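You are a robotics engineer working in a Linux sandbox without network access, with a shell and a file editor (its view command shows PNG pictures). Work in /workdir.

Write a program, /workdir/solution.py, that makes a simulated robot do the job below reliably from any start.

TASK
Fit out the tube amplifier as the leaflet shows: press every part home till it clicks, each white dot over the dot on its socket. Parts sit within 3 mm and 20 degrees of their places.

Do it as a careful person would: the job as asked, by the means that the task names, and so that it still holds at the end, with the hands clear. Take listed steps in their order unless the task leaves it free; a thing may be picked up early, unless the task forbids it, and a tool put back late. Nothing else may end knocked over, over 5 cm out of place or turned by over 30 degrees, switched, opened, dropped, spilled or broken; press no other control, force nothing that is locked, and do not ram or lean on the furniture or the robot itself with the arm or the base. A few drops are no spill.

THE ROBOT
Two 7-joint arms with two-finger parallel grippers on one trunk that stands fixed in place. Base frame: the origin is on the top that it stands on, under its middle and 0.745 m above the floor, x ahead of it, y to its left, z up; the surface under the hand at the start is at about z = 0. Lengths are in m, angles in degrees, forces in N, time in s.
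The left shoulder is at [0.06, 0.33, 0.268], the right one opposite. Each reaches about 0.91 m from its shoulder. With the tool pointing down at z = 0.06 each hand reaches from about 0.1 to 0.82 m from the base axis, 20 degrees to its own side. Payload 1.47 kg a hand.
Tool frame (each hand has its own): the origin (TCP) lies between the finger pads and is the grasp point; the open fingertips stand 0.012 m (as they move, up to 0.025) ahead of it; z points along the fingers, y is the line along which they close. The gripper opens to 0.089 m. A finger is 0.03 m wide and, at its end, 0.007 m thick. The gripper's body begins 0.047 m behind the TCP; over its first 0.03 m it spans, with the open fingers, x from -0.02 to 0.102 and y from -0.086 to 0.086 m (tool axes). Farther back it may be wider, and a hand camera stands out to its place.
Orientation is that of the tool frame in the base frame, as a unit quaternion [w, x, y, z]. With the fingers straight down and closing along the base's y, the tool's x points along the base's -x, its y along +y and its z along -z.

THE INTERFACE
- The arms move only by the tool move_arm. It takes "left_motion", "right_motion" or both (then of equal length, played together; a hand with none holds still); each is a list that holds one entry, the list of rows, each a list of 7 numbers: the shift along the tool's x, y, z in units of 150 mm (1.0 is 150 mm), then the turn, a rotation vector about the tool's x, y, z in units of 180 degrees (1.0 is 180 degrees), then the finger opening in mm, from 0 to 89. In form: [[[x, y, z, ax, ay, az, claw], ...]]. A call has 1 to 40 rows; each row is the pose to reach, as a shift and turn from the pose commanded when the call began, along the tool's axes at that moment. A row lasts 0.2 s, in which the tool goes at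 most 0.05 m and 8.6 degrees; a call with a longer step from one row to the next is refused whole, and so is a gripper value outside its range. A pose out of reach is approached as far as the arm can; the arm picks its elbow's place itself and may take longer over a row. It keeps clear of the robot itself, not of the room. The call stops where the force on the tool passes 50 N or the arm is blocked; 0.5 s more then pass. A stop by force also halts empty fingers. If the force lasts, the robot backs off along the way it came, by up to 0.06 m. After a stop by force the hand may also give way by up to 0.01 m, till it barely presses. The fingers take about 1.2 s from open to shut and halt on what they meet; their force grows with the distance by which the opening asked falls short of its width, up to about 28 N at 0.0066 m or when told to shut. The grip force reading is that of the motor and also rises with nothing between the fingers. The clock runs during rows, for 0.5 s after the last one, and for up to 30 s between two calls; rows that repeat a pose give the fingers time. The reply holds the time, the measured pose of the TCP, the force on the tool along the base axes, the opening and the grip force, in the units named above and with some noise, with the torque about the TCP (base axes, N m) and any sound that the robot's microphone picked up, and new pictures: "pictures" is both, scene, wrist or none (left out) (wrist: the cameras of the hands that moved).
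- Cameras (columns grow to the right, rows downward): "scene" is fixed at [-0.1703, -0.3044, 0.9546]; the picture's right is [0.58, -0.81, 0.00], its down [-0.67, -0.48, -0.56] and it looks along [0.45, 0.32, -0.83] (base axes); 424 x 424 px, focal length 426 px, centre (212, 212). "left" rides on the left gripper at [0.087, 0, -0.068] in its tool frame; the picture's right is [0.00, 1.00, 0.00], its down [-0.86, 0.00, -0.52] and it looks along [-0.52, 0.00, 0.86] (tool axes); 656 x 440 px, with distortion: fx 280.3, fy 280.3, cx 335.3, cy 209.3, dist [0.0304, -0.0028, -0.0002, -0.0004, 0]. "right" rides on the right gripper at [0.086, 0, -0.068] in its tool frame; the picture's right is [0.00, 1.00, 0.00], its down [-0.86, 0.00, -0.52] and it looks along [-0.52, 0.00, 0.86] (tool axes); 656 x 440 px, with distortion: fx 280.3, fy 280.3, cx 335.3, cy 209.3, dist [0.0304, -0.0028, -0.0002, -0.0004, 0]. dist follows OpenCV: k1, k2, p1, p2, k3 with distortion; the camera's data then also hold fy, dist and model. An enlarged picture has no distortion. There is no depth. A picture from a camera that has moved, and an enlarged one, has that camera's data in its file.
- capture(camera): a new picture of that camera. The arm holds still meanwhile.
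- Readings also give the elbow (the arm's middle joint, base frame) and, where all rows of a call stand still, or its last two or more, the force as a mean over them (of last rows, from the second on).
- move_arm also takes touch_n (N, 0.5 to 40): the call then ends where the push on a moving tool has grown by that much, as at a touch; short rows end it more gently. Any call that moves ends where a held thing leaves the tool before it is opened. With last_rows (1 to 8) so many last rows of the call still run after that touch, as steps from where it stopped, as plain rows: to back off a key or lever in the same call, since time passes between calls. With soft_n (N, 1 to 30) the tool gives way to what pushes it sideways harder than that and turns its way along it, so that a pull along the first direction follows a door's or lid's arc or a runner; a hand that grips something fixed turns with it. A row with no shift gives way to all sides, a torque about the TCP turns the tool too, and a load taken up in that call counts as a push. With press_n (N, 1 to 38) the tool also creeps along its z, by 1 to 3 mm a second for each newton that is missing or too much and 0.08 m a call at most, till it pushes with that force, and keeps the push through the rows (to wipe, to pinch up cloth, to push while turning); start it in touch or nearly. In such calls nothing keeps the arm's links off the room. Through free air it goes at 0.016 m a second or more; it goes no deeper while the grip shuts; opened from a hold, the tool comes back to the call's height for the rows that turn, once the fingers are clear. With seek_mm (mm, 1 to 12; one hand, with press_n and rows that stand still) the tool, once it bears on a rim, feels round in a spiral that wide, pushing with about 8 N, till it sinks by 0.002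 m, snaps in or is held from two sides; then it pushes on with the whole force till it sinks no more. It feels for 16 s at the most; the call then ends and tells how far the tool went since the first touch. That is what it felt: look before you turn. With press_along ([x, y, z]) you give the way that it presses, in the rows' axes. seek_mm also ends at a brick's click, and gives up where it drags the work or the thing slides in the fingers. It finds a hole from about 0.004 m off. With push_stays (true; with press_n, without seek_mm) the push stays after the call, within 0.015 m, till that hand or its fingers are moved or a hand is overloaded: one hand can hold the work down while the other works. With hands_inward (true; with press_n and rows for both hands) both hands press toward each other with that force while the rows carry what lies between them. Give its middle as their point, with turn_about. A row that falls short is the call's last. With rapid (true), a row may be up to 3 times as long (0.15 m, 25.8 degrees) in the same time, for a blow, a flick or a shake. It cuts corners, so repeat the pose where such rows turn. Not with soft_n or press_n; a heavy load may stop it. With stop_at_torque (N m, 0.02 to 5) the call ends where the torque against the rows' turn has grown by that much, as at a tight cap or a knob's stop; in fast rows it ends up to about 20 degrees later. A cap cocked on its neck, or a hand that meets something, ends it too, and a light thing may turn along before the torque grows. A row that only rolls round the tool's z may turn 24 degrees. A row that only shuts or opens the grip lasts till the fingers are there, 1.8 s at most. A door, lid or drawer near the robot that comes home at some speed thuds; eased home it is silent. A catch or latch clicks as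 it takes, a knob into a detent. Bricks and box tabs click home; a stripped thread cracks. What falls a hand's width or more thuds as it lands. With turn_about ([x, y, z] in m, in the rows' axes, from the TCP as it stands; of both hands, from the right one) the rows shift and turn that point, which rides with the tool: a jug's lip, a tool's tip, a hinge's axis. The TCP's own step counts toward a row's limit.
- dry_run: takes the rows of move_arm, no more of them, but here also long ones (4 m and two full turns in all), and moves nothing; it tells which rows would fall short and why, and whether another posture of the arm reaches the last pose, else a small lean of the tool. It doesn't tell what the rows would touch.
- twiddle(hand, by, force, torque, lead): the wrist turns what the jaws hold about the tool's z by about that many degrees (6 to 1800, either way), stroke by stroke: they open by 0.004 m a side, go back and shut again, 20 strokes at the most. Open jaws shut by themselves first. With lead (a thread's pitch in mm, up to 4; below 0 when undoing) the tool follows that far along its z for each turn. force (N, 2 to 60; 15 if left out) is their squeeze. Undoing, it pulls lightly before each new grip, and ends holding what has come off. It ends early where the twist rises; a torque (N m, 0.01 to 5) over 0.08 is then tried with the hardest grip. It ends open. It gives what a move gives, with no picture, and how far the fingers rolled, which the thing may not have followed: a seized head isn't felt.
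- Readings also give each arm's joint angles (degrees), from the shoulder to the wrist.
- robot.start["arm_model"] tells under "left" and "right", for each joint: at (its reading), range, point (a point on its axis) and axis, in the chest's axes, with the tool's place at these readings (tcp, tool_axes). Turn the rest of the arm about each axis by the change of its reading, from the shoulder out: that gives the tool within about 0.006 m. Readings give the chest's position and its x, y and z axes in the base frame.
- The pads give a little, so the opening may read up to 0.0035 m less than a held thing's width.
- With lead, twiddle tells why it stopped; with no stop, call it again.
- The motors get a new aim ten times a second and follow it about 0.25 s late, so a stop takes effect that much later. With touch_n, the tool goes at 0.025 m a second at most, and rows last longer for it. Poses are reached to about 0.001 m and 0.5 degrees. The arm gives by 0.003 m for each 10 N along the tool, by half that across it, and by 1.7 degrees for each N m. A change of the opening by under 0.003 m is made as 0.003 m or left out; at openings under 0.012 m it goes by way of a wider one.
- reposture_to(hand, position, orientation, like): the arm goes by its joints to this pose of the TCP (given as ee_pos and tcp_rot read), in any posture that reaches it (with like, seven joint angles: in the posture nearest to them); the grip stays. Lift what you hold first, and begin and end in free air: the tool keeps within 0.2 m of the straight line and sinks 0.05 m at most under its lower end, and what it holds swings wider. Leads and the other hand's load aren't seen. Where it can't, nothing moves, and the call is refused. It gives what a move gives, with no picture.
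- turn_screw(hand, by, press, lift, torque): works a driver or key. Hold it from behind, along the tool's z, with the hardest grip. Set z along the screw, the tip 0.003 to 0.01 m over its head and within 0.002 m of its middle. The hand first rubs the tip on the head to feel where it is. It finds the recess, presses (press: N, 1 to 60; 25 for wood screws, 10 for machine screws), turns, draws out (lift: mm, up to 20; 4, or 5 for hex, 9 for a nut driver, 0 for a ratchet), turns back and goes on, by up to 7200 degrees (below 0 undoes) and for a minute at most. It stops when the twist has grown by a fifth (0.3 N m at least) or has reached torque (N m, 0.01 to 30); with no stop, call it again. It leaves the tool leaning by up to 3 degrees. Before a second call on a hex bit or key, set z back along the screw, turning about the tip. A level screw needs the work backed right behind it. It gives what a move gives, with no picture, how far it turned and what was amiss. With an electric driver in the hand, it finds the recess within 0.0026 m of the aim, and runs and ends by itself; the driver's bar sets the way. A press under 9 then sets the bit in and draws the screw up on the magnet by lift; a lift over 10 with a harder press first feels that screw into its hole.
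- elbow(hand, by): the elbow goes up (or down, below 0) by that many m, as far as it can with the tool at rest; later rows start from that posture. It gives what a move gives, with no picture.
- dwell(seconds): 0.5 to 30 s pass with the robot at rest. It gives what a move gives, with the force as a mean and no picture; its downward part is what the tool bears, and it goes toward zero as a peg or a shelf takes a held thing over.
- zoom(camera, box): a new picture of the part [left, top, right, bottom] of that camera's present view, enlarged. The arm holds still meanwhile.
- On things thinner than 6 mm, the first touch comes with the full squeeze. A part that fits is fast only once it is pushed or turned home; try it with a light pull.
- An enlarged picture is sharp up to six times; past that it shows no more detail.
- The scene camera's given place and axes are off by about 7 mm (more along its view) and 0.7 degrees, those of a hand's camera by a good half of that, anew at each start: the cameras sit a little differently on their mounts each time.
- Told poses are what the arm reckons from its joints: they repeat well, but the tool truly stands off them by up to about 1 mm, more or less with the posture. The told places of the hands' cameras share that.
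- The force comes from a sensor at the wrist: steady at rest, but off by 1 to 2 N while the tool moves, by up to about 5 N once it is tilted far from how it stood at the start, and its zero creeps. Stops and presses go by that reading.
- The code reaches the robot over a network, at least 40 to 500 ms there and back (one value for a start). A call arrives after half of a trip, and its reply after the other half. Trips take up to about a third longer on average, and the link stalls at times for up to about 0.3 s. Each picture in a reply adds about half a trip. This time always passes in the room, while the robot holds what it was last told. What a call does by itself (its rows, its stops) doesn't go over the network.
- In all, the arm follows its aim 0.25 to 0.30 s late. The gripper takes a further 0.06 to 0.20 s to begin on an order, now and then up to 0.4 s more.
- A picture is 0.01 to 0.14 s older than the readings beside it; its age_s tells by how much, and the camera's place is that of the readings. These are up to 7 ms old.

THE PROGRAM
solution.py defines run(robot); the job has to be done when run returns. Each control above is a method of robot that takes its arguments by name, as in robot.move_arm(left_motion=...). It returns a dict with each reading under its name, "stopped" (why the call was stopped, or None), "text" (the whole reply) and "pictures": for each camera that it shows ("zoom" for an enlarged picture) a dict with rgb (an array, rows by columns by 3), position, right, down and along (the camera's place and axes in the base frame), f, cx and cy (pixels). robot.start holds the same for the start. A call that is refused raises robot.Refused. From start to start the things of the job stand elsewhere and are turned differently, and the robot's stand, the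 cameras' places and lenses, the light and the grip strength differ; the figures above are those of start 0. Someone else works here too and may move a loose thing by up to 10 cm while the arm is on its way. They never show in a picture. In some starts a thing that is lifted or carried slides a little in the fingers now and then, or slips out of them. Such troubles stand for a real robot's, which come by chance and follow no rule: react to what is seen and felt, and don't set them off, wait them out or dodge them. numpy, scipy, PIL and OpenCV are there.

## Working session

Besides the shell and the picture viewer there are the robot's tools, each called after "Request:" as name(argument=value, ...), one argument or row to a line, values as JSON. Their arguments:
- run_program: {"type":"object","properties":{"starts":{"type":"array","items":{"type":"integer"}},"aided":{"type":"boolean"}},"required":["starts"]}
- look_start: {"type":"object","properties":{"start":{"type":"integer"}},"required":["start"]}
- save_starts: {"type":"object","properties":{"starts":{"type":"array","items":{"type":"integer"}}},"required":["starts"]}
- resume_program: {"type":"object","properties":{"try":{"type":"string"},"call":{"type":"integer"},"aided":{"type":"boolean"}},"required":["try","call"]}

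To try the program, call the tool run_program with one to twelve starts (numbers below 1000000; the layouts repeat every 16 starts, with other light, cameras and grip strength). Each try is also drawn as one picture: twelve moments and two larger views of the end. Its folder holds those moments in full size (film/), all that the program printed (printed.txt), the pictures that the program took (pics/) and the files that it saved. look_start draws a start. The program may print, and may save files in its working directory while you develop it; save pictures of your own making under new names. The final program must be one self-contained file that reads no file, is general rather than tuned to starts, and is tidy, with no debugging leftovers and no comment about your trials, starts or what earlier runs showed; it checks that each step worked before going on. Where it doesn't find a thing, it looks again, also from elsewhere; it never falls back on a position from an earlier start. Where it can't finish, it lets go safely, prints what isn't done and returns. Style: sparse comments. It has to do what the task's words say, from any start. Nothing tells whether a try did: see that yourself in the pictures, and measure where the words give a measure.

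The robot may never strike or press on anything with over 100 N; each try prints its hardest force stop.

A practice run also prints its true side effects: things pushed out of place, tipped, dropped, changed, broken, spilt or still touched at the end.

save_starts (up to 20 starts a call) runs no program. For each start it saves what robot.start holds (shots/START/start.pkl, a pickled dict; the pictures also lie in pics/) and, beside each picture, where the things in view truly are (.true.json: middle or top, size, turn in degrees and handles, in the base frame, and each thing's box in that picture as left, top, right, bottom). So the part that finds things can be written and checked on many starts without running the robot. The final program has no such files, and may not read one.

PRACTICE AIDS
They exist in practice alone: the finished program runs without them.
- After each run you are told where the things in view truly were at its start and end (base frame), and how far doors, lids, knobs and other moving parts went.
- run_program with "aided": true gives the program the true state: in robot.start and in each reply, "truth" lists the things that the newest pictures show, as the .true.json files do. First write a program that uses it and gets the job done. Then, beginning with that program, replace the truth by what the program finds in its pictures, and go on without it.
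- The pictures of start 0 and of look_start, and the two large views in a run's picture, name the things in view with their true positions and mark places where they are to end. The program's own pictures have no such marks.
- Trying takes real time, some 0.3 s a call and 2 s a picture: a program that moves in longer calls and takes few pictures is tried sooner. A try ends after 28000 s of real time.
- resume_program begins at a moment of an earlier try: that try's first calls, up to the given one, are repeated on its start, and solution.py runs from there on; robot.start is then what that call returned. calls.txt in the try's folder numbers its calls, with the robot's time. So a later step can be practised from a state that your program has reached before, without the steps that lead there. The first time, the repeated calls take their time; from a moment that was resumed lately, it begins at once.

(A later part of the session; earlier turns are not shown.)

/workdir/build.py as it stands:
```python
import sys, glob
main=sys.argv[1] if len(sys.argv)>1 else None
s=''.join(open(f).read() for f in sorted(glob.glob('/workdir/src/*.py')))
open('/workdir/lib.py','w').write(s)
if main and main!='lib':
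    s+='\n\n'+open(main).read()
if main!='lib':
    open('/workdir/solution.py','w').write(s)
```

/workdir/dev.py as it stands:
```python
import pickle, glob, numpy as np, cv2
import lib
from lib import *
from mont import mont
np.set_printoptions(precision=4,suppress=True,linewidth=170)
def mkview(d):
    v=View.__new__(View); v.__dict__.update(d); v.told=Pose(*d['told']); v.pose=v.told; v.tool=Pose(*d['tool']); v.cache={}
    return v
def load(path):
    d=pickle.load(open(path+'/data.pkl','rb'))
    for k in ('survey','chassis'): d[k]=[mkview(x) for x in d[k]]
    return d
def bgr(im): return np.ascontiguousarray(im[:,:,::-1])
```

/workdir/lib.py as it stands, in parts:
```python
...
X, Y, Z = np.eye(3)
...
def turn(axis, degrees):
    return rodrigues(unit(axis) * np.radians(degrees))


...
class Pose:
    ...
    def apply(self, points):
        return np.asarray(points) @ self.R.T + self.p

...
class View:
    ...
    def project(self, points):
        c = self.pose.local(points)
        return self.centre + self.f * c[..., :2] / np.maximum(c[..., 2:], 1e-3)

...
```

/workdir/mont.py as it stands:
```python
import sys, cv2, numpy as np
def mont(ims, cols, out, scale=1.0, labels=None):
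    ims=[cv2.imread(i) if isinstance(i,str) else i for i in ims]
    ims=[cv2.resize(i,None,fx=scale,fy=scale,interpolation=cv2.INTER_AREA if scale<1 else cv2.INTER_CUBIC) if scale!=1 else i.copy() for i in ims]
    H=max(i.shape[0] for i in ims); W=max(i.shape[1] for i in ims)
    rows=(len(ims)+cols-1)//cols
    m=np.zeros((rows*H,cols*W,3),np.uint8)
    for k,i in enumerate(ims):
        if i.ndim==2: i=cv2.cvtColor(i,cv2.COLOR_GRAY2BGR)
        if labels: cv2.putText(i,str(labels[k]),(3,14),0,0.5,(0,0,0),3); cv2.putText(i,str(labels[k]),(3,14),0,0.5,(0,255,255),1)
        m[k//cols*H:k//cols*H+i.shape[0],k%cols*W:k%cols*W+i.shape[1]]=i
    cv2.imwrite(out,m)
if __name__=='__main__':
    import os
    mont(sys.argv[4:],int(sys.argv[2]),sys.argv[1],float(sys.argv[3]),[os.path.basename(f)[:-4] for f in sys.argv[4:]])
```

View /workdir/tmp/m.png

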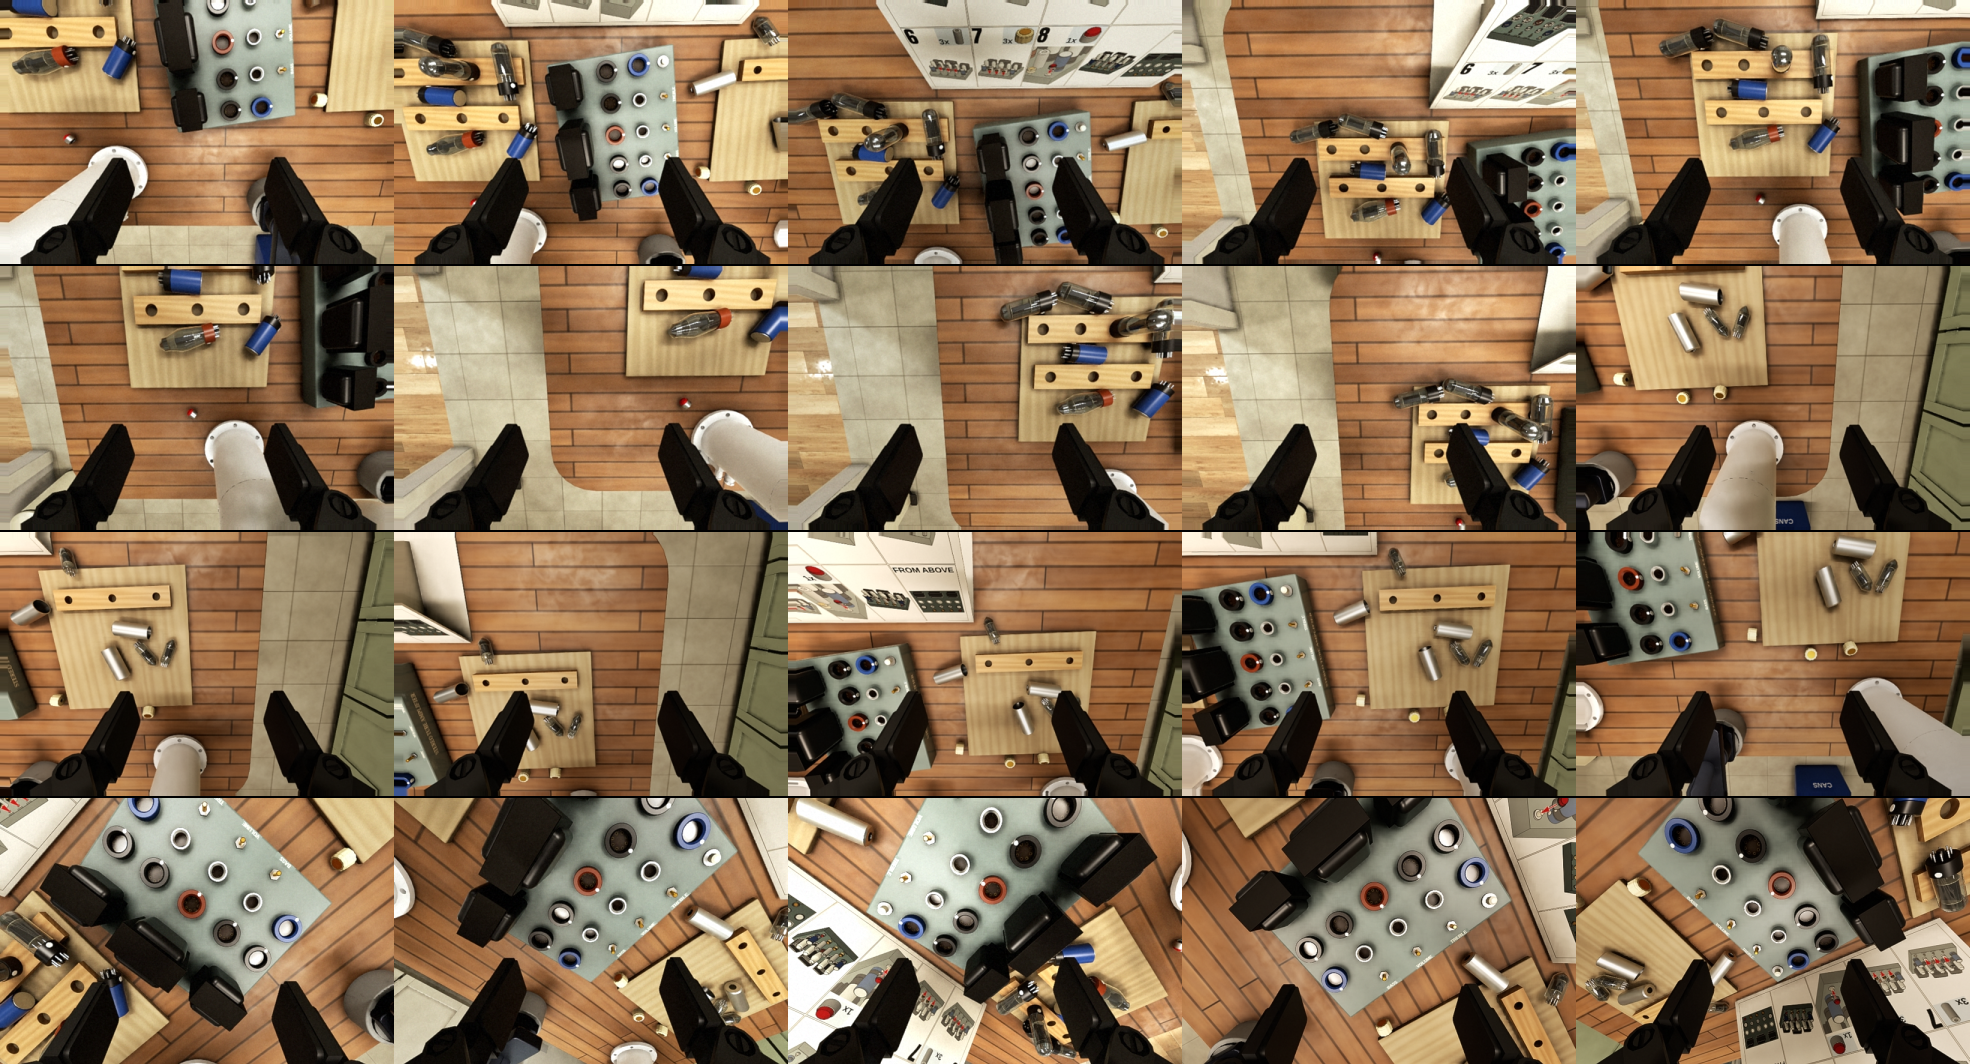

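Request:
run_program(
  starts=[17,18,20,21,23,25,26,27,28,29,30,31],
  aided=true,
)

```text
start 17: the program ran to its end; ended at 75 s after 33 calls; force stops 0; side effects: none; picture: runs/008_start17/film.png
truly, at the start (base frame, m): tube amplifier chassis middle [0.282, 0.137, 0.059], turned -91.0 degrees; black power tube middle [0.577, 0.525, 0.016], turned -179.0 degrees; black power tube middle [0.42, 0.488, 0.06], turned -115.0 degrees; black power tube middle [0.417, 0.38, 0.037], turned 90.0 degrees; black power tube middle [0.501, 0.392, 0.017], turned -23.0 degrees; brown rectifier tube middle [0.295, 0.356, 0.029], turned 11.0 degrees; blue capacitor middle [0.335, 0.535, 0.048], turned -68.0 degrees; blue capacitor middle [0.289, 0.521, 0.026], turned 20.0 degrees; small radio tube middle [0.306, -0.19, 0.021], turned -176.0 degrees; tube shield middle [0.569, -0.201, 0.014], turned 179.0 degrees; small radio tube middle [0.459, -0.003, 0.011], turned -1.0 degrees; tube shield middle [0.347, -0.109, 0.024], turned -55.0 degrees; small radio tube middle [0.39, -0.118, 0.021], turned 180.0 degrees; tube shield middle [0.344, -0.26, 0.024], turned -56.0 degrees; amplifier knob middle [0.227, -0.135, 0.019], turned -179.0 degrees; amplifier knob middle [0.276, -0.126, 0.019], turned 169.0 degrees
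truly, at the end (base frame, m): tube amplifier chassis middle [0.282, 0.137, 0.059], turned -91.0 degrees; black power tube middle [0.577, 0.525, 0.016], turned -179.0 degrees; black power tube middle [0.42, 0.488, 0.06], turned -115.0 degrees; black power tube middle [0.417, 0.38, 0.037], turned 90.0 degrees; black power tube middle [0.501, 0.392, 0.017], turned -23.0 degrees; brown rectifier tube middle [0.295, 0.356, 0.029], turned 11.0 degrees; blue capacitor middle [0.335, 0.535, 0.048], turned -68.0 degrees; blue capacitor middle [0.289, 0.521, 0.026], turned 20.0 degrees; small radio tube middle [0.306, -0.19, 0.021], turned -176.0 degrees; tube shield middle [0.569, -0.201, 0.014], turned 179.0 degrees; small radio tube middle [0.459, -0.003, 0.011], turned -1.0 degrees; tube shield middle [0.347, -0.109, 0.024], turned -55.0 degrees; tube shield middle [0.344, -0.26, 0.024], turned -56.0 degrees; amplifier knob middle [0.227, -0.135, 0.019], turned -179.0 degrees; amplifier knob middle [0.276, -0.126, 0.019], turned 169.0 degrees; pilot lamp jewel middle [0.172, 0.508, 0.009], turned -54.0 degrees
real 90.78626561164856

start 18: the program ran to its end; ended at 88 s after 34 calls; force stops 0; side effects: none; picture: runs/008_start18/film.png
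truly, at the start (base frame, m): tube amplifier chassis middle [0.315, -0.05, 0.059], turned -90.0 degrees; black power tube middle [0.416, 0.376, 0.06], turned -80.0 degrees; black power tube middle [0.414, 0.257, 0.036], turned 95.0 degrees; black power tube middle [0.322, 0.148, 0.026], turned 90.0 degrees; black power tube middle [0.28, 0.224, 0.026], turned -167.0 degrees; brown rectifier tube middle [0.524, 0.283, 0.019], turned -18.0 degrees; blue capacitor middle [0.549, 0.186, 0.017], turned 141.0 degrees; blue capacitor middle [0.267, 0.344, 0.027], turned 118.0 degrees; small radio tube middle [0.456, -0.297, 0.02], turned -151.0 degrees; tube shield middle [0.289, -0.229, 0.024], turned 108.0 degrees; small radio tube middle [0.422, -0.23, 0.02], turned -127.0 degrees; tube shield middle [0.293, -0.304, 0.024], turned 98.0 degrees; small radio tube middle [0.466, -0.247, 0.02], turned 33.0 degrees; tube shield middle [0.335, -0.356, 0.024], turned 104.0 degrees; amplifier knob middle [0.198, -0.245, 0.019], turned -147.0 degrees; amplifier knob middle [0.229, -0.317, 0.019], turned -21.0 degrees
truly, at the end (base frame, m): tube amplifier chassis middle [0.315, -0.05, 0.059], turned -90.0 degrees; black power tube middle [0.416, 0.376, 0.06], turned -80.0 degrees; black power tube middle [0.414, 0.257, 0.036], turned 95.0 degrees; black power tube middle [0.322, 0.148, 0.026], turned 90.0 degrees; black power tube middle [0.28, 0.224, 0.026], turned -167.0 degrees; brown rectifier tube middle [0.524, 0.283, 0.019], turned -18.0 degrees; blue capacitor middle [0.549, 0.186, 0.017], turned 141.0 degrees; blue capacitor middle [0.267, 0.344, 0.027], turned 118.0 degrees; tube shield middle [0.289, -0.229, 0.024], turned 108.0 degrees; tube shield middle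 [0.335, -0.356, 0.024], turned 104.0 degrees; amplifier knob middle [0.198, -0.245, 0.019], turned -147.0 degrees; amplifier knob middle [0.229, -0.317, 0.019], turned -21.0 degrees; pilot lamp jewel middle [0.204, 0.235, 0.019], turned -179.0 degrees; tube amplifier leaflet middle [0.595, -0.05, 0.133], turned -90.0 degrees; first tube amplifier parts board middle [0.335, 0.274, 0.011], turned -88.0 degrees; second tube amplifier parts board middle [0.335, -0.355, 0.011], turned -90.0 degrees
real 98.03326487541199

start 20: the program ran to its end; ended at 74 s after 33 calls; force stops 0; side effects: none; picture: runs/008_start20/film.png
truly, at the start (base frame, m): tube amplifier chassis middle [0.21, 0.125, 0.059], turned -174.0 degrees; black power tube middle [0.411, 0.505, 0.026], turned -177.0 degrees; black power tube middle [0.365, 0.433, 0.06], turned -117.0 degrees; black power tube middle [0.502, 0.42, 0.016], turned -168.0 degrees; black power tube middle [0.36, 0.301, 0.06], turned -98.0 degrees; brown rectifier tube middle [0.231, 0.431, 0.029], turned -159.0 degrees; blue capacitor middle [0.224, 0.332, 0.027], turned 164.0 degrees; small radio tube middle [0.419, -0.138, 0.02], turned -180.0 degrees; tube shield middle [0.244, -0.179, 0.024], turned -162.0 degrees; small radio tube middle [0.292, 0.01, 0.01], turned 95.0 degrees; tube shield middle [0.321, -0.302, 0.024], turned -38.0 degrees; small radio tube middle [0.31, -0.204, 0.02], turned 167.0 degrees; tube shield middle [0.249, -0.333, 0.024], turned 22.0 degrees; amplifier knob middle [0.128, -0.11, 0.012], turned 109.0 degrees; amplifier knob middle [0.175, -0.205, 0.019], turned 177.0 degrees; amplifier knob middle [0.101, -0.215, 0.009], turned -97.0 degrees
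truly, at the end (base frame, m): tube amplifier chassis middle [0.21, 0.125, 0.059], turned -174.0 degrees; black power tube middle [0.411, 0.505, 0.026], turned -177.0 degrees; black power tube middle [0.365, 0.433, 0.06], turned -117.0 degrees; black power tube middle [0.502, 0.42, 0.016], turned -168.0 degrees; black power tube middle [0.36, 0.301, 0.06], turned -98.0 degrees; brown rectifier tube middle [0.231, 0.431, 0.029], turned -159.0 degrees; blue capacitor middle [0.306, 0.632, 0.017], turned -101.0 degrees; blue capacitor middle [0.224, 0.332, 0.027], turned 164.0 degrees; tube shield middle [0.244, -0.179, 0.024], turned -162.0 degrees; small radio tube middle [0.292, 0.01, 0.01], turned 95.0 degrees; tube shield middle [0.249, -0.333, 0.024], turned 22.0 degrees; amplifier knob middle [0.128, -0.11, 0.012], turned 109.0 degrees; amplifier knob middle [0.175, -0.205, 0.019], turned 177.0 degrees; amplifier knob middle [0.101, -0.215, 0.009], turned -97.0 degrees; pilot lamp jewel middle [0.15, 0.478, 0.019], turned 31.0 degrees; first tube amplifier parts board middle [0.279, 0.403, 0.011], turned -92.0 degrees
real 86.55035901069641

start 21: the program ran to its end; ended at 78 s after 33 calls; force stops 0; side effects: none; picture: runs/008_start21/film.png
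truly, at the start (base frame, m): tube amplifier chassis middle [0.295, 0.149, 0.059], turned -92.0 degrees; black power tube middle [0.505, 0.511, 0.017], turned -99.0 degrees; black power tube middle [0.572, 0.417, 0.016], turned -10.0 degrees; black power tube middle [0.31, 0.326, 0.026], turned 86.0 degrees; black power tube middle [0.33, 0.453, 0.036], turned 83.0 degrees; brown rectifier tube middle [0.254, 0.401, 0.029], turned 167.0 degrees; blue capacitor middle [0.239, 0.554, 0.027], turned 173.0 degrees; blue capacitor middle [0.462, 0.247, 0.016], turned 114.0 degrees; small radio tube middle [0.54, -0.162, 0.011], turned -172.0 degrees; tube shield middle [0.358, -0.034, 0.024], turned 61.0 degrees; small radio tube middle [0.292, -0.131, 0.021], turned 122.0 degrees; tube shield middle [0.477, -0.112, 0.023], turned 69.0 degrees; small radio tube middle [0.456, -0.063, 0.02], turned -8.0 degrees; tube shield middle [0.377, -0.109, 0.024], turned 14.0 degrees; amplifier knob middle [0.248, -0.03, 0.019], turned -109.0 degrees; amplifier knob middle [0.152, -0.081, 0.009], turned 97.0 degrees
truly, at the end (base frame, m): tube amplifier chassis middle [0.295, 0.149, 0.059], turned -92.0 degrees; black power tube middle [0.505, 0.511, 0.017], turned -99.0 degrees; black power tube middle [0.572, 0.417, 0.016], turned -10.0 degrees; black power tube middle [0.31, 0.326, 0.026], turned 86.0 degrees; black power tube middle [0.33, 0.453, 0.036], turned 83.0 degrees; brown rectifier tube middle [0.254, 0.401, 0.029], turned 167.0 degrees; blue capacitor middle [0.239, 0.554, 0.027], turned 173.0 degrees; blue capacitor middle [0.462, 0.247, 0.016], turned 114.0 degrees; small radio tube middle [0.54, -0.162, 0.011], turned -172.0 degrees; tube shield middle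 [0.358, -0.034, 0.024], turned 61.0 degrees; small radio tube middle [0.292, -0.131, 0.021], turned 122.0 degrees; tube shield middle [0.477, -0.112, 0.023], turned 69.0 degrees; small radio tube middle [0.456, -0.063, 0.02], turned -8.0 degrees; tube shield middle [0.377, -0.109, 0.024], turned 14.0 degrees; amplifier knob middle [0.248, -0.03, 0.019], turned -109.0 degrees; amplifier knob middle [0.152, -0.081, 0.009], turned 97.0 degrees
real 89.77226972579956

start 23: the program ran to its end; ended at 76 s after 33 calls; force stops 0; side effects: none; picture: runs/008_start23/film.png
truly, at the start (base frame, m): tube amplifier chassis middle [0.238, 0.006, 0.059], turned -89.0 degrees; black power tube middle [0.528, 0.298, 0.016], turned -1.0 degrees; black power tube middle [0.245, 0.348, 0.026], turned -5.0 degrees; black power tube middle [0.33, 0.238, 0.026], turned -6.0 degrees; black power tube middle [0.222, 0.42, 0.026], turned 111.0 degrees; blue capacitor middle [0.439, 0.393, 0.024], turned 1.0 degrees; blue capacitor middle [0.269, 0.178, 0.027], turned 92.0 degrees; small radio tube middle [0.294, -0.162, 0.017], turned 122.0 degrees; tube shield middle [0.474, -0.306, 0.014], turned -11.0 degrees; small radio tube middle [0.349, -0.158, 0.016], turned 49.0 degrees; tube shield middle [0.439, -0.414, 0.021], turned -1.0 degrees; small radio tube middle [0.251, -0.282, 0.02], turned -169.0 degrees; tube shield middle [0.281, -0.341, 0.024], turned -177.0 degrees; amplifier knob middle [0.22, -0.226, 0.019], turned 139.0 degrees; amplifier knob middle [0.174, -0.233, 0.019], turned -72.0 degrees; amplifier knob middle [0.213, -0.35, 0.019], turned 78.0 degrees
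truly, at the end (base frame, m): tube amplifier chassis middle [0.238, 0.006, 0.059], turned -89.0 degrees; black power tube middle [0.528, 0.298, 0.016], turned -1.0 degrees; black power tube middle [0.245, 0.348, 0.026], turned -5.0 degrees; black power tube middle [0.33, 0.238, 0.026], turned -6.0 degrees; black power tube middle [0.222, 0.42, 0.026], turned 111.0 degrees; brown rectifier tube middle [0.362, 0.519, 0.019], turned -124.0 degrees; blue capacitor middle [0.439, 0.393, 0.024], turned 1.0 degrees; blue capacitor middle [0.269, 0.178, 0.027], turned 92.0 degrees; tube shield middle [0.474, -0.306, 0.014], turned -11.0 degrees; small radio tube middle [0.349, -0.158, 0.016], turned 49.0 degrees; tube shield middle [0.439, -0.414, 0.021], turned -1.0 degrees; amplifier knob middle [0.22, -0.226, 0.019], turned 139.0 degrees; amplifier knob middle [0.174, -0.233, 0.019], turned -72.0 degrees; pilot lamp jewel middle [0.204, 0.292, 0.019], turned -54.0 degrees; first tube amplifier parts board middle [0.285, 0.305, 0.011], turned -90.0 degrees; tube amplifier leaflet middle [0.552, 0.0, 0.133], turned -90.0 degrees
real 89.71783065795898

start 25: the program ran to its end; ended at 70 s after 33 calls; force stops 0; side effects: none; picture: runs/008_start25/film.png
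truly, at the start (base frame, m): tube amplifier chassis middle [0.315, 0.15, 0.059], turned -90.0 degrees; black power tube middle [0.399, 0.699, 0.016], turned 62.0 degrees; black power tube middle [0.561, 0.637, 0.016], turned -150.0 degrees; black power tube middle [0.58, 0.547, 0.016], turned 35.0 degrees; black power tube middle [0.448, 0.28, 0.015], turned -133.0 degrees; brown rectifier tube middle [0.274, 0.489, 0.029], turned -60.0 degrees; blue capacitor middle [0.277, 0.577, 0.027], turned 63.0 degrees; blue capacitor middle [0.38, 0.372, 0.027], turned 20.0 degrees; small radio tube middle [0.457, -0.063, 0.021], turned 174.0 degrees; tube shield middle [0.467, -0.161, 0.024], turned -19.0 degrees; small radio tube middle [0.512, -0.294, 0.011], turned 149.0 degrees; tube shield middle [0.371, -0.143, 0.024], turned -145.0 degrees; small radio tube middle [0.39, -0.274, 0.02], turned -154.0 degrees; tube shield middle [0.366, -0.215, 0.024], turned -122.0 degrees; amplifier knob middle [0.192, -0.013, 0.012], turned 9.0 degrees; amplifier knob middle [0.277, -0.123, 0.019], turned 120.0 degrees
truly, at the end (base frame, m): tube amplifier chassis middle [0.315, 0.15, 0.059], turned -90.0 degrees; black power tube middle [0.399, 0.699, 0.016], turned 62.0 degrees; black power tube middle [0.561, 0.637, 0.016], turned -150.0 degrees; black power tube middle [0.58, 0.547, 0.016], turned 35.0 degrees; black power tube middle [0.448, 0.28, 0.015], turned -133.0 degrees; brown rectifier tube middle [0.274, 0.489, 0.029], turned -60.0 degrees; blue capacitor middle [0.277, 0.577, 0.027], turned 63.0 degrees; blue capacitor middle [0.38, 0.372, 0.027], turned 20.0 degrees; tube shield middle [0.467, -0.161, 0.024], turned -19.0 degrees; small radio tube middle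 [0.512, -0.294, 0.011], turned 149.0 degrees; tube shield middle [0.371, -0.143, 0.024], turned -145.0 degrees; tube shield middle [0.366, -0.215, 0.024], turned -122.0 degrees; amplifier knob middle [0.192, -0.013, 0.012], turned 9.0 degrees; amplifier knob middle [0.277, -0.123, 0.019], turned 120.0 degrees; amplifier knob middle [0.262, -0.19, 0.019], turned 13.0 degrees; pilot lamp jewel middle [0.262, 0.395, 0.019], turned -62.0 degrees
real 89.15830063819885

start 26: the program ran to its end; ended at 84 s after 33 calls; force stops 0; side effects: none; picture: runs/008_start26/film.png
truly, at the start (base frame, m): tube amplifier chassis middle [0.251, -0.005, 0.059], turned -92.0 degrees; black power tube middle [0.325, 0.218, 0.025], turned -177.0 degrees; black power tube middle [0.537, 0.299, 0.016], turned 15.0 degrees; black power tube middle [0.503, 0.497, 0.016], turned -141.0 degrees; black power tube middle [0.461, 0.231, 0.02], turned 84.0 degrees; brown rectifier tube middle [0.225, 0.347, 0.029], turned 161.0 degrees; blue capacitor middle [0.236, 0.593, 0.017], turned -85.0 degrees; blue capacitor middle [0.328, 0.343, 0.026], turned 5.0 degrees; small radio tube middle [0.335, -0.187, 0.02], turned 116.0 degrees; tube shield middle [0.227, -0.246, 0.024], turned -157.0 degrees; small radio tube middle [0.4, -0.391, 0.02], turned 178.0 degrees; tube shield middle [0.264, -0.416, 0.024], turned 4.0 degrees; small radio tube middle [0.41, -0.318, 0.02], turned -162.0 degrees; tube shield middle [0.31, -0.254, 0.024], turned -135.0 degrees; amplifier knob middle [0.167, -0.247, 0.019], turned -132.0 degrees; amplifier knob middle [0.23, -0.184, 0.019], turned 130.0 degrees
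truly, at the end (base frame, m): tube amplifier chassis middle [0.251, -0.005, 0.059], turned -92.0 degrees; black power tube middle [0.325, 0.218, 0.025], turned -177.0 degrees; black power tube middle [0.537, 0.299, 0.016], turned 15.0 degrees; black power tube middle [0.503, 0.497, 0.016], turned -141.0 degrees; black power tube middle [0.461, 0.231, 0.02], turned 84.0 degrees; brown rectifier tube middle [0.225, 0.347, 0.029], turned 161.0 degrees; blue capacitor middle [0.236, 0.593, 0.017], turned -85.0 degrees; blue capacitor middle [0.328, 0.343, 0.026], turned 5.0 degrees; tube shield middle [0.227, -0.246, 0.024], turned -157.0 degrees; small radio tube middle [0.4, -0.391, 0.02], turned 178.0 degrees; tube shield middle [0.264, -0.416, 0.024], turned 4.0 degrees; small radio tube middle [0.41, -0.318, 0.02], turned -162.0 degrees; amplifier knob middle [0.167, -0.247, 0.019], turned -132.0 degrees; amplifier knob middle [0.23, -0.184, 0.019], turned 130.0 degrees; amplifier knob middle [0.244, -0.358, 0.019], turned 21.0 degrees; pilot lamp jewel middle [0.181, 0.378, 0.019], turned 93.0 degrees
real 98.94120860099792

start 27: the program ran to its end; ended at 72 s after 33 calls; force stops 0; side effects: none; picture: runs/008_start27/film.png
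truly, at the start (base frame, m): tube amplifier chassis middle [0.236, 0.108, 0.059], turned 2.0 degrees; black power tube middle [0.244, 0.365, 0.025], turned 2.0 degrees; black power tube middle [0.228, 0.455, 0.026], turned 152.0 degrees; black power tube middle [0.37, 0.372, 0.06], turned -60.0 degrees; black power tube middle [0.414, 0.237, 0.015], turned -45.0 degrees; brown rectifier tube middle [0.488, 0.489, 0.019], turned 136.0 degrees; blue capacitor middle [0.328, 0.5, 0.027], turned -2.0 degrees; blue capacitor middle [0.324, 0.404, 0.026], turned -179.0 degrees; small radio tube middle [0.407, -0.25, 0.02], turned -11.0 degrees; tube shield middle [0.297, -0.221, 0.024], turned -1.0 degrees; small radio tube middle [0.327, -0.28, 0.02], turned 149.0 degrees; tube shield middle [0.334, -0.066, 0.024], turned -6.0 degrees; small radio tube middle [0.451, -0.163, 0.01], turned 4.0 degrees; tube shield middle [0.226, -0.176, 0.024], turned -167.0 degrees; amplifier knob middle [0.172, -0.176, 0.019], turned 37.0 degrees; amplifier knob middle [0.164, -0.088, 0.019], turned -102.0 degrees
truly, at the end (base frame, m): tube amplifier chassis middle [0.236, 0.108, 0.059], turned 2.0 degrees; black power tube middle [0.244, 0.365, 0.025], turned 2.0 degrees; black power tube middle [0.228, 0.455, 0.026], turned 152.0 degrees; black power tube middle [0.37, 0.372, 0.06], turned -60.0 degrees; black power tube middle [0.414, 0.237, 0.015], turned -45.0 degrees; brown rectifier tube middle [0.488, 0.489, 0.019], turned 136.0 degrees; blue capacitor middle [0.328, 0.5, 0.027], turned -2.0 degrees; blue capacitor middle [0.324, 0.404, 0.026], turned -179.0 degrees; small radio tube middle [0.407, -0.25, 0.02], turned -11.0 degrees; small radio tube middle [0.451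, -0.163, 0.01], turned 4.0 degrees; tube shield middle [0.226, -0.176, 0.024], turned -167.0 degrees; amplifier knob middle [0.172, -0.176, 0.019], turned 37.0 degrees; amplifier knob middle [0.164, -0.088, 0.019], turned -102.0 degrees; pilot lamp jewel middle [0.213, 0.531, 0.019], turned -126.0 degrees; first tube amplifier parts board middle [0.285, 0.405, 0.011], turned -90.0 degrees; tube amplifier leaflet middle [0.552, 0.108, 0.133], turned -89.0 degrees
real 90.57536149024963

start 28: the program ran to its end; ended at 76 s after 33 calls; force stops 0; side effects: none; picture: runs/008_start28/film.png
truly, at the start (base frame, m): tube amplifier chassis middle [0.265, 0.1, 0.059], turned -90.0 degrees; black power tube middle [0.482, 0.474, 0.016], turned 132.0 degrees; black power tube middle [0.515, 0.412, 0.016], turned 177.0 degrees; black power tube middle [0.243, 0.273, 0.026], turned 10.0 degrees; black power tube middle [0.428, 0.237, 0.016], turned -22.0 degrees; brown rectifier tube middle [0.187, 0.39, 0.029], turned -86.0 degrees; blue capacitor middle [0.23, 0.452, 0.026], turned -169.0 degrees; blue capacitor middle [0.352, 0.358, 0.038], turned -98.0 degrees; small radio tube middle [0.397, -0.325, 0.02], turned 142.0 degrees; tube shield middle [0.242, -0.13, 0.024], turned 154.0 degrees; small radio tube middle [0.249, -0.074, 0.02], turned -134.0 degrees; tube shield middle [0.333, -0.071, 0.024], turned 20.0 degrees; small radio tube middle [0.237, -0.202, 0.021], turned -96.0 degrees; tube shield middle [0.314, -0.118, 0.024], turned 73.0 degrees; amplifier knob middle [0.12, -0.137, 0.009], turned -5.0 degrees; amplifier knob middle [0.193, -0.078, 0.019], turned 75.0 degrees
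truly, at the end (base frame, m): tube amplifier chassis middle [0.265, 0.1, 0.059], turned -90.0 degrees; black power tube middle [0.482, 0.474, 0.016], turned 132.0 degrees; black power tube middle [0.515, 0.412, 0.016], turned 177.0 degrees; black power tube middle [0.243, 0.273, 0.026], turned 10.0 degrees; black power tube middle [0.428, 0.237, 0.016], turned -22.0 degrees; brown rectifier tube middle [0.187, 0.39, 0.029], turned -86.0 degrees; blue capacitor middle [0.23, 0.452, 0.026], turned -169.0 degrees; blue capacitor middle [0.352, 0.358, 0.038], turned -98.0 degrees; small radio tube middle [0.397, -0.325, 0.02], turned 142.0 degrees; tube shield middle [0.242, -0.13, 0.024], turned 154.0 degrees; small radio tube middle [0.249, -0.074, 0.02], turned -134.0 degrees; tube shield middle [0.333, -0.071, 0.024], turned 20.0 degrees; small radio tube middle [0.237, -0.202, 0.021], turned -96.0 degrees; tube shield middle [0.314, -0.118, 0.024], turned 73.0 degrees; amplifier knob middle [0.12, -0.137, 0.009], turned -5.0 degrees; amplifier knob middle [0.193, -0.078, 0.019], turned 75.0 degrees
real 96.41424560546875

start 29: the program ran to its end; ended at 87 s after 33 calls; force stops 0; side effects: none; picture: runs/008_start29/film.png
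truly, at the start (base frame, m): tube amplifier chassis middle [0.332, 0.12, 0.059], turned 175.0 degrees; black power tube middle [0.42, 0.504, 0.06], turned -82.0 degrees; black power tube middle [0.578, 0.433, 0.016], turned 146.0 degrees; black power tube middle [0.388, 0.257, 0.022], turned 16.0 degrees; black power tube middle [0.42, 0.306, 0.06], turned -96.0 degrees; brown rectifier tube middle [0.338, 0.375, 0.04], turned 115.0 degrees; blue capacitor middle [0.33, 0.535, 0.027], turned -102.0 degrees; blue capacitor middle [0.286, 0.288, 0.026], turned 40.0 degrees; small radio tube middle [0.378, -0.159, 0.02], turned -145.0 degrees; tube shield middle [0.333, -0.329, 0.024], turned 87.0 degrees; small radio tube middle [0.367, -0.067, 0.017], turned 58.0 degrees; tube shield middle [0.452, -0.287, 0.024], turned -177.0 degrees; small radio tube middle [0.38, -0.311, 0.02], turned 175.0 degrees; tube shield middle [0.319, -0.19, 0.024], turned -140.0 degrees; amplifier knob middle [0.211, -0.11, 0.019], turned 37.0 degrees; amplifier knob middle [0.216, -0.169, 0.019], turned -22.0 degrees
truly, at the end (base frame, m): tube amplifier chassis middle [0.332, 0.12, 0.059], turned 175.0 degrees; black power tube middle [0.42, 0.504, 0.06], turned -82.0 degrees; black power tube middle [0.578, 0.433, 0.016], turned 146.0 degrees; black power tube middle [0.388, 0.257, 0.022], turned 16.0 degrees; black power tube middle [0.42, 0.306, 0.06], turned -96.0 degrees; brown rectifier tube middle [0.338, 0.375, 0.04], turned 115.0 degrees; blue capacitor middle [0.33, 0.535, 0.027], turned -102.0 degrees; blue capacitor middle [0.286, 0.288, 0.026], turned 40.0 degrees; small radio tube middle [0.378, -0.159, 0.02], turned -145.0 degrees; tube shield middle [0.333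, -0.329, 0.024], turned 87.0 degrees; small radio tube middle [0.367, -0.067, 0.017], turned 58.0 degrees; tube shield middle [0.452, -0.287, 0.024], turned -177.0 degrees; small radio tube middle [0.38, -0.311, 0.02], turned 175.0 degrees; tube shield middle [0.319, -0.19, 0.024], turned -140.0 degrees; amplifier knob middle [0.211, -0.11, 0.019], turned 37.0 degrees; amplifier knob middle [0.216, -0.169, 0.019], turned -22.0 degrees
real 102.68510842323303

start 30: the program ran to its end; ended at 80 s after 33 calls; force stops 0; side effects: none; picture: runs/008_start30/film.png
truly, at the start (base frame, m): tube amplifier chassis middle [0.321, 0.044, 0.059], turned 2.0 degrees; black power tube middle [0.578, 0.445, 0.016], turned -1.0 degrees; black power tube middle [0.382, 0.39, 0.026], turned 30.0 degrees; black power tube middle [0.548, 0.285, 0.016], turned 164.0 degrees; black power tube middle [0.268, 0.466, 0.025], turned -167.0 degrees; brown rectifier tube middle [0.287, 0.264, 0.029], turned 10.0 degrees; blue capacitor middle [0.331, 0.483, 0.026], turned -84.0 degrees; blue capacitor middle [0.343, 0.167, 0.016], turned 92.0 degrees; small radio tube middle [0.335, -0.083, 0.011], turned 79.0 degrees; tube shield middle [0.313, -0.166, 0.024], turned -1.0 degrees; small radio tube middle [0.373, -0.285, 0.021], turned -5.0 degrees; tube shield middle [0.426, -0.128, 0.024], turned -110.0 degrees; small radio tube middle [0.366, -0.219, 0.021], turned 174.0 degrees; tube shield middle [0.473, -0.283, 0.024], turned -45.0 degrees; amplifier knob middle [0.221, -0.185, 0.019], turned -161.0 degrees; amplifier knob middle [0.156, -0.2, 0.009], turned -85.0 degrees
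truly, at the end (base frame, m): tube amplifier chassis middle [0.321, 0.044, 0.059], turned 2.0 degrees; black power tube middle [0.578, 0.445, 0.016], turned -1.0 degrees; black power tube middle [0.382, 0.39, 0.026], turned 30.0 degrees; black power tube middle [0.548, 0.285, 0.016], turned 164.0 degrees; black power tube middle [0.268, 0.466, 0.025], turned -167.0 degrees; brown rectifier tube middle [0.287, 0.264, 0.029], turned 10.0 degrees; blue capacitor middle [0.331, 0.483, 0.026], turned -84.0 degrees; blue capacitor middle [0.343, 0.167, 0.016], turned 92.0 degrees; small radio tube middle [0.335, -0.083, 0.011], turned 79.0 degrees; tube shield middle [0.313, -0.166, 0.024], turned -1.0 degrees; small radio tube middle [0.373, -0.285, 0.021], turned -5.0 degrees; tube shield middle [0.426, -0.128, 0.024], turned -110.0 degrees; small radio tube middle [0.366, -0.219, 0.021], turned 174.0 degrees; tube shield middle [0.473, -0.283, 0.024], turned -45.0 degrees; amplifier knob middle [0.221, -0.185, 0.019], turned -161.0 degrees; amplifier knob middle [0.156, -0.2, 0.009], turned -85.0 degrees
real 95.415682554245

start 31: the program ran to its end; ended at 88 s after 34 calls; force stops 0; side effects: none; picture: runs/008_start31/film.png
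truly, at the start (base frame, m): tube amplifier chassis middle [0.254, -0.048, 0.059], turned -156.0 degrees; black power tube middle [0.564, 0.234, 0.016], turned -10.0 degrees; black power tube middle [0.379, 0.238, 0.025], turned -3.0 degrees; black power tube middle [0.567, 0.36, 0.016], turned -136.0 degrees; black power tube middle [0.281, 0.274, 0.025], turned -22.0 degrees; brown rectifier tube middle [0.389, 0.518, 0.019], turned 89.0 degrees; blue capacitor middle [0.274, 0.366, 0.026], turned 168.0 degrees; blue capacitor middle [0.276, 0.209, 0.026], turned -78.0 degrees; small radio tube middle [0.336, -0.32, 0.021], turned -95.0 degrees; tube shield middle [0.307, -0.262, 0.024], turned -62.0 degrees; small radio tube middle [0.468, -0.408, 0.02], turned -179.0 degrees; tube shield middle [0.541, -0.293, 0.014], turned -171.0 degrees; small radio tube middle [0.378, -0.193, 0.011], turned -82.0 degrees; tube shield middle [0.363, -0.448, 0.024], turned -176.0 degrees; amplifier knob middle [0.255, -0.325, 0.019], turned 66.0 degrees; amplifier knob middle [0.183, -0.284, 0.013], turned 116.0 degrees
truly, at the end (base frame, m): tube amplifier chassis middle [0.254, -0.048, 0.059], turned -156.0 degrees; black power tube middle [0.564, 0.234, 0.016], turned -10.0 degrees; black power tube middle [0.379, 0.238, 0.025], turned -3.0 degrees; black power tube middle [0.567, 0.36, 0.016], turned -136.0 degrees; black power tube middle [0.281, 0.274, 0.025], turned -22.0 degrees; brown rectifier tube middle [0.389, 0.518, 0.019], turned 89.0 degrees; blue capacitor middle [0.274, 0.366, 0.026], turned 168.0 degrees; blue capacitor middle [0.276, 0.209, 0.026], turned -78.0 degrees; small radio tube middle [0.336, -0.32, 0.021], turned -95.0 degrees; tube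 shield middle [0.307, -0.262, 0.024], turned -62.0 degrees; small radio tube middle [0.468, -0.408, 0.02], turned -179.0 degrees; tube shield middle [0.541, -0.293, 0.014], turned -171.0 degrees; small radio tube middle [0.378, -0.193, 0.011], turned -82.0 degrees; tube shield middle [0.363, -0.448, 0.024], turned -176.0 degrees; amplifier knob middle [0.255, -0.325, 0.019], turned 66.0 degrees; amplifier knob middle [0.183, -0.284, 0.013], turned 116.0 degrees
real 104.37753462791443
```

```bash
cd /workdir
cat >> dev.py <<'EOF'
RUNS=sorted(glob.glob('/workdir/runs/007_*')+glob.glob('/workdir/runs/008_*'),key=lambda p:int(p.split('start')[-1])%16)
def ortho(v,P,z,x0,x1,y0,y1,res,img=None):
    xs=np.arange(x0,x1,res); ys=np.arange(y1,y0,-res)
    g=np.stack([*np.meshgrid(xs,ys),np.full((len(ys),len(xs)),z)],-1)
    u=v.project(P.apply(g)).astype(np.float32)
    return cv2.remap(v.rgb if img is None else img,u[...,0],u[...,1],cv2.INTER_CUBIC)
def chpose(d):
    ch=[t for t in d['truth'] if t['name'].endswith('chassis')][0]
    return Pose(np.array([*ch['centre'][:2],0]),turn(Z,ch['yaw']))
EOF
python3 - <<'EOF'
from dev import *
ims=[]
for r in (RUNS[2],RUNS[9]):
    d=load(r); C=chpose(d)
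    for v in d['chassis'][:3]: ims.append(bgr(ortho(v,C,0.054,-.15,.15,-.12,.12,0.0005)))
mont(ims,3,'tmp/m.png')
EOF
```

```text
(no output)
```

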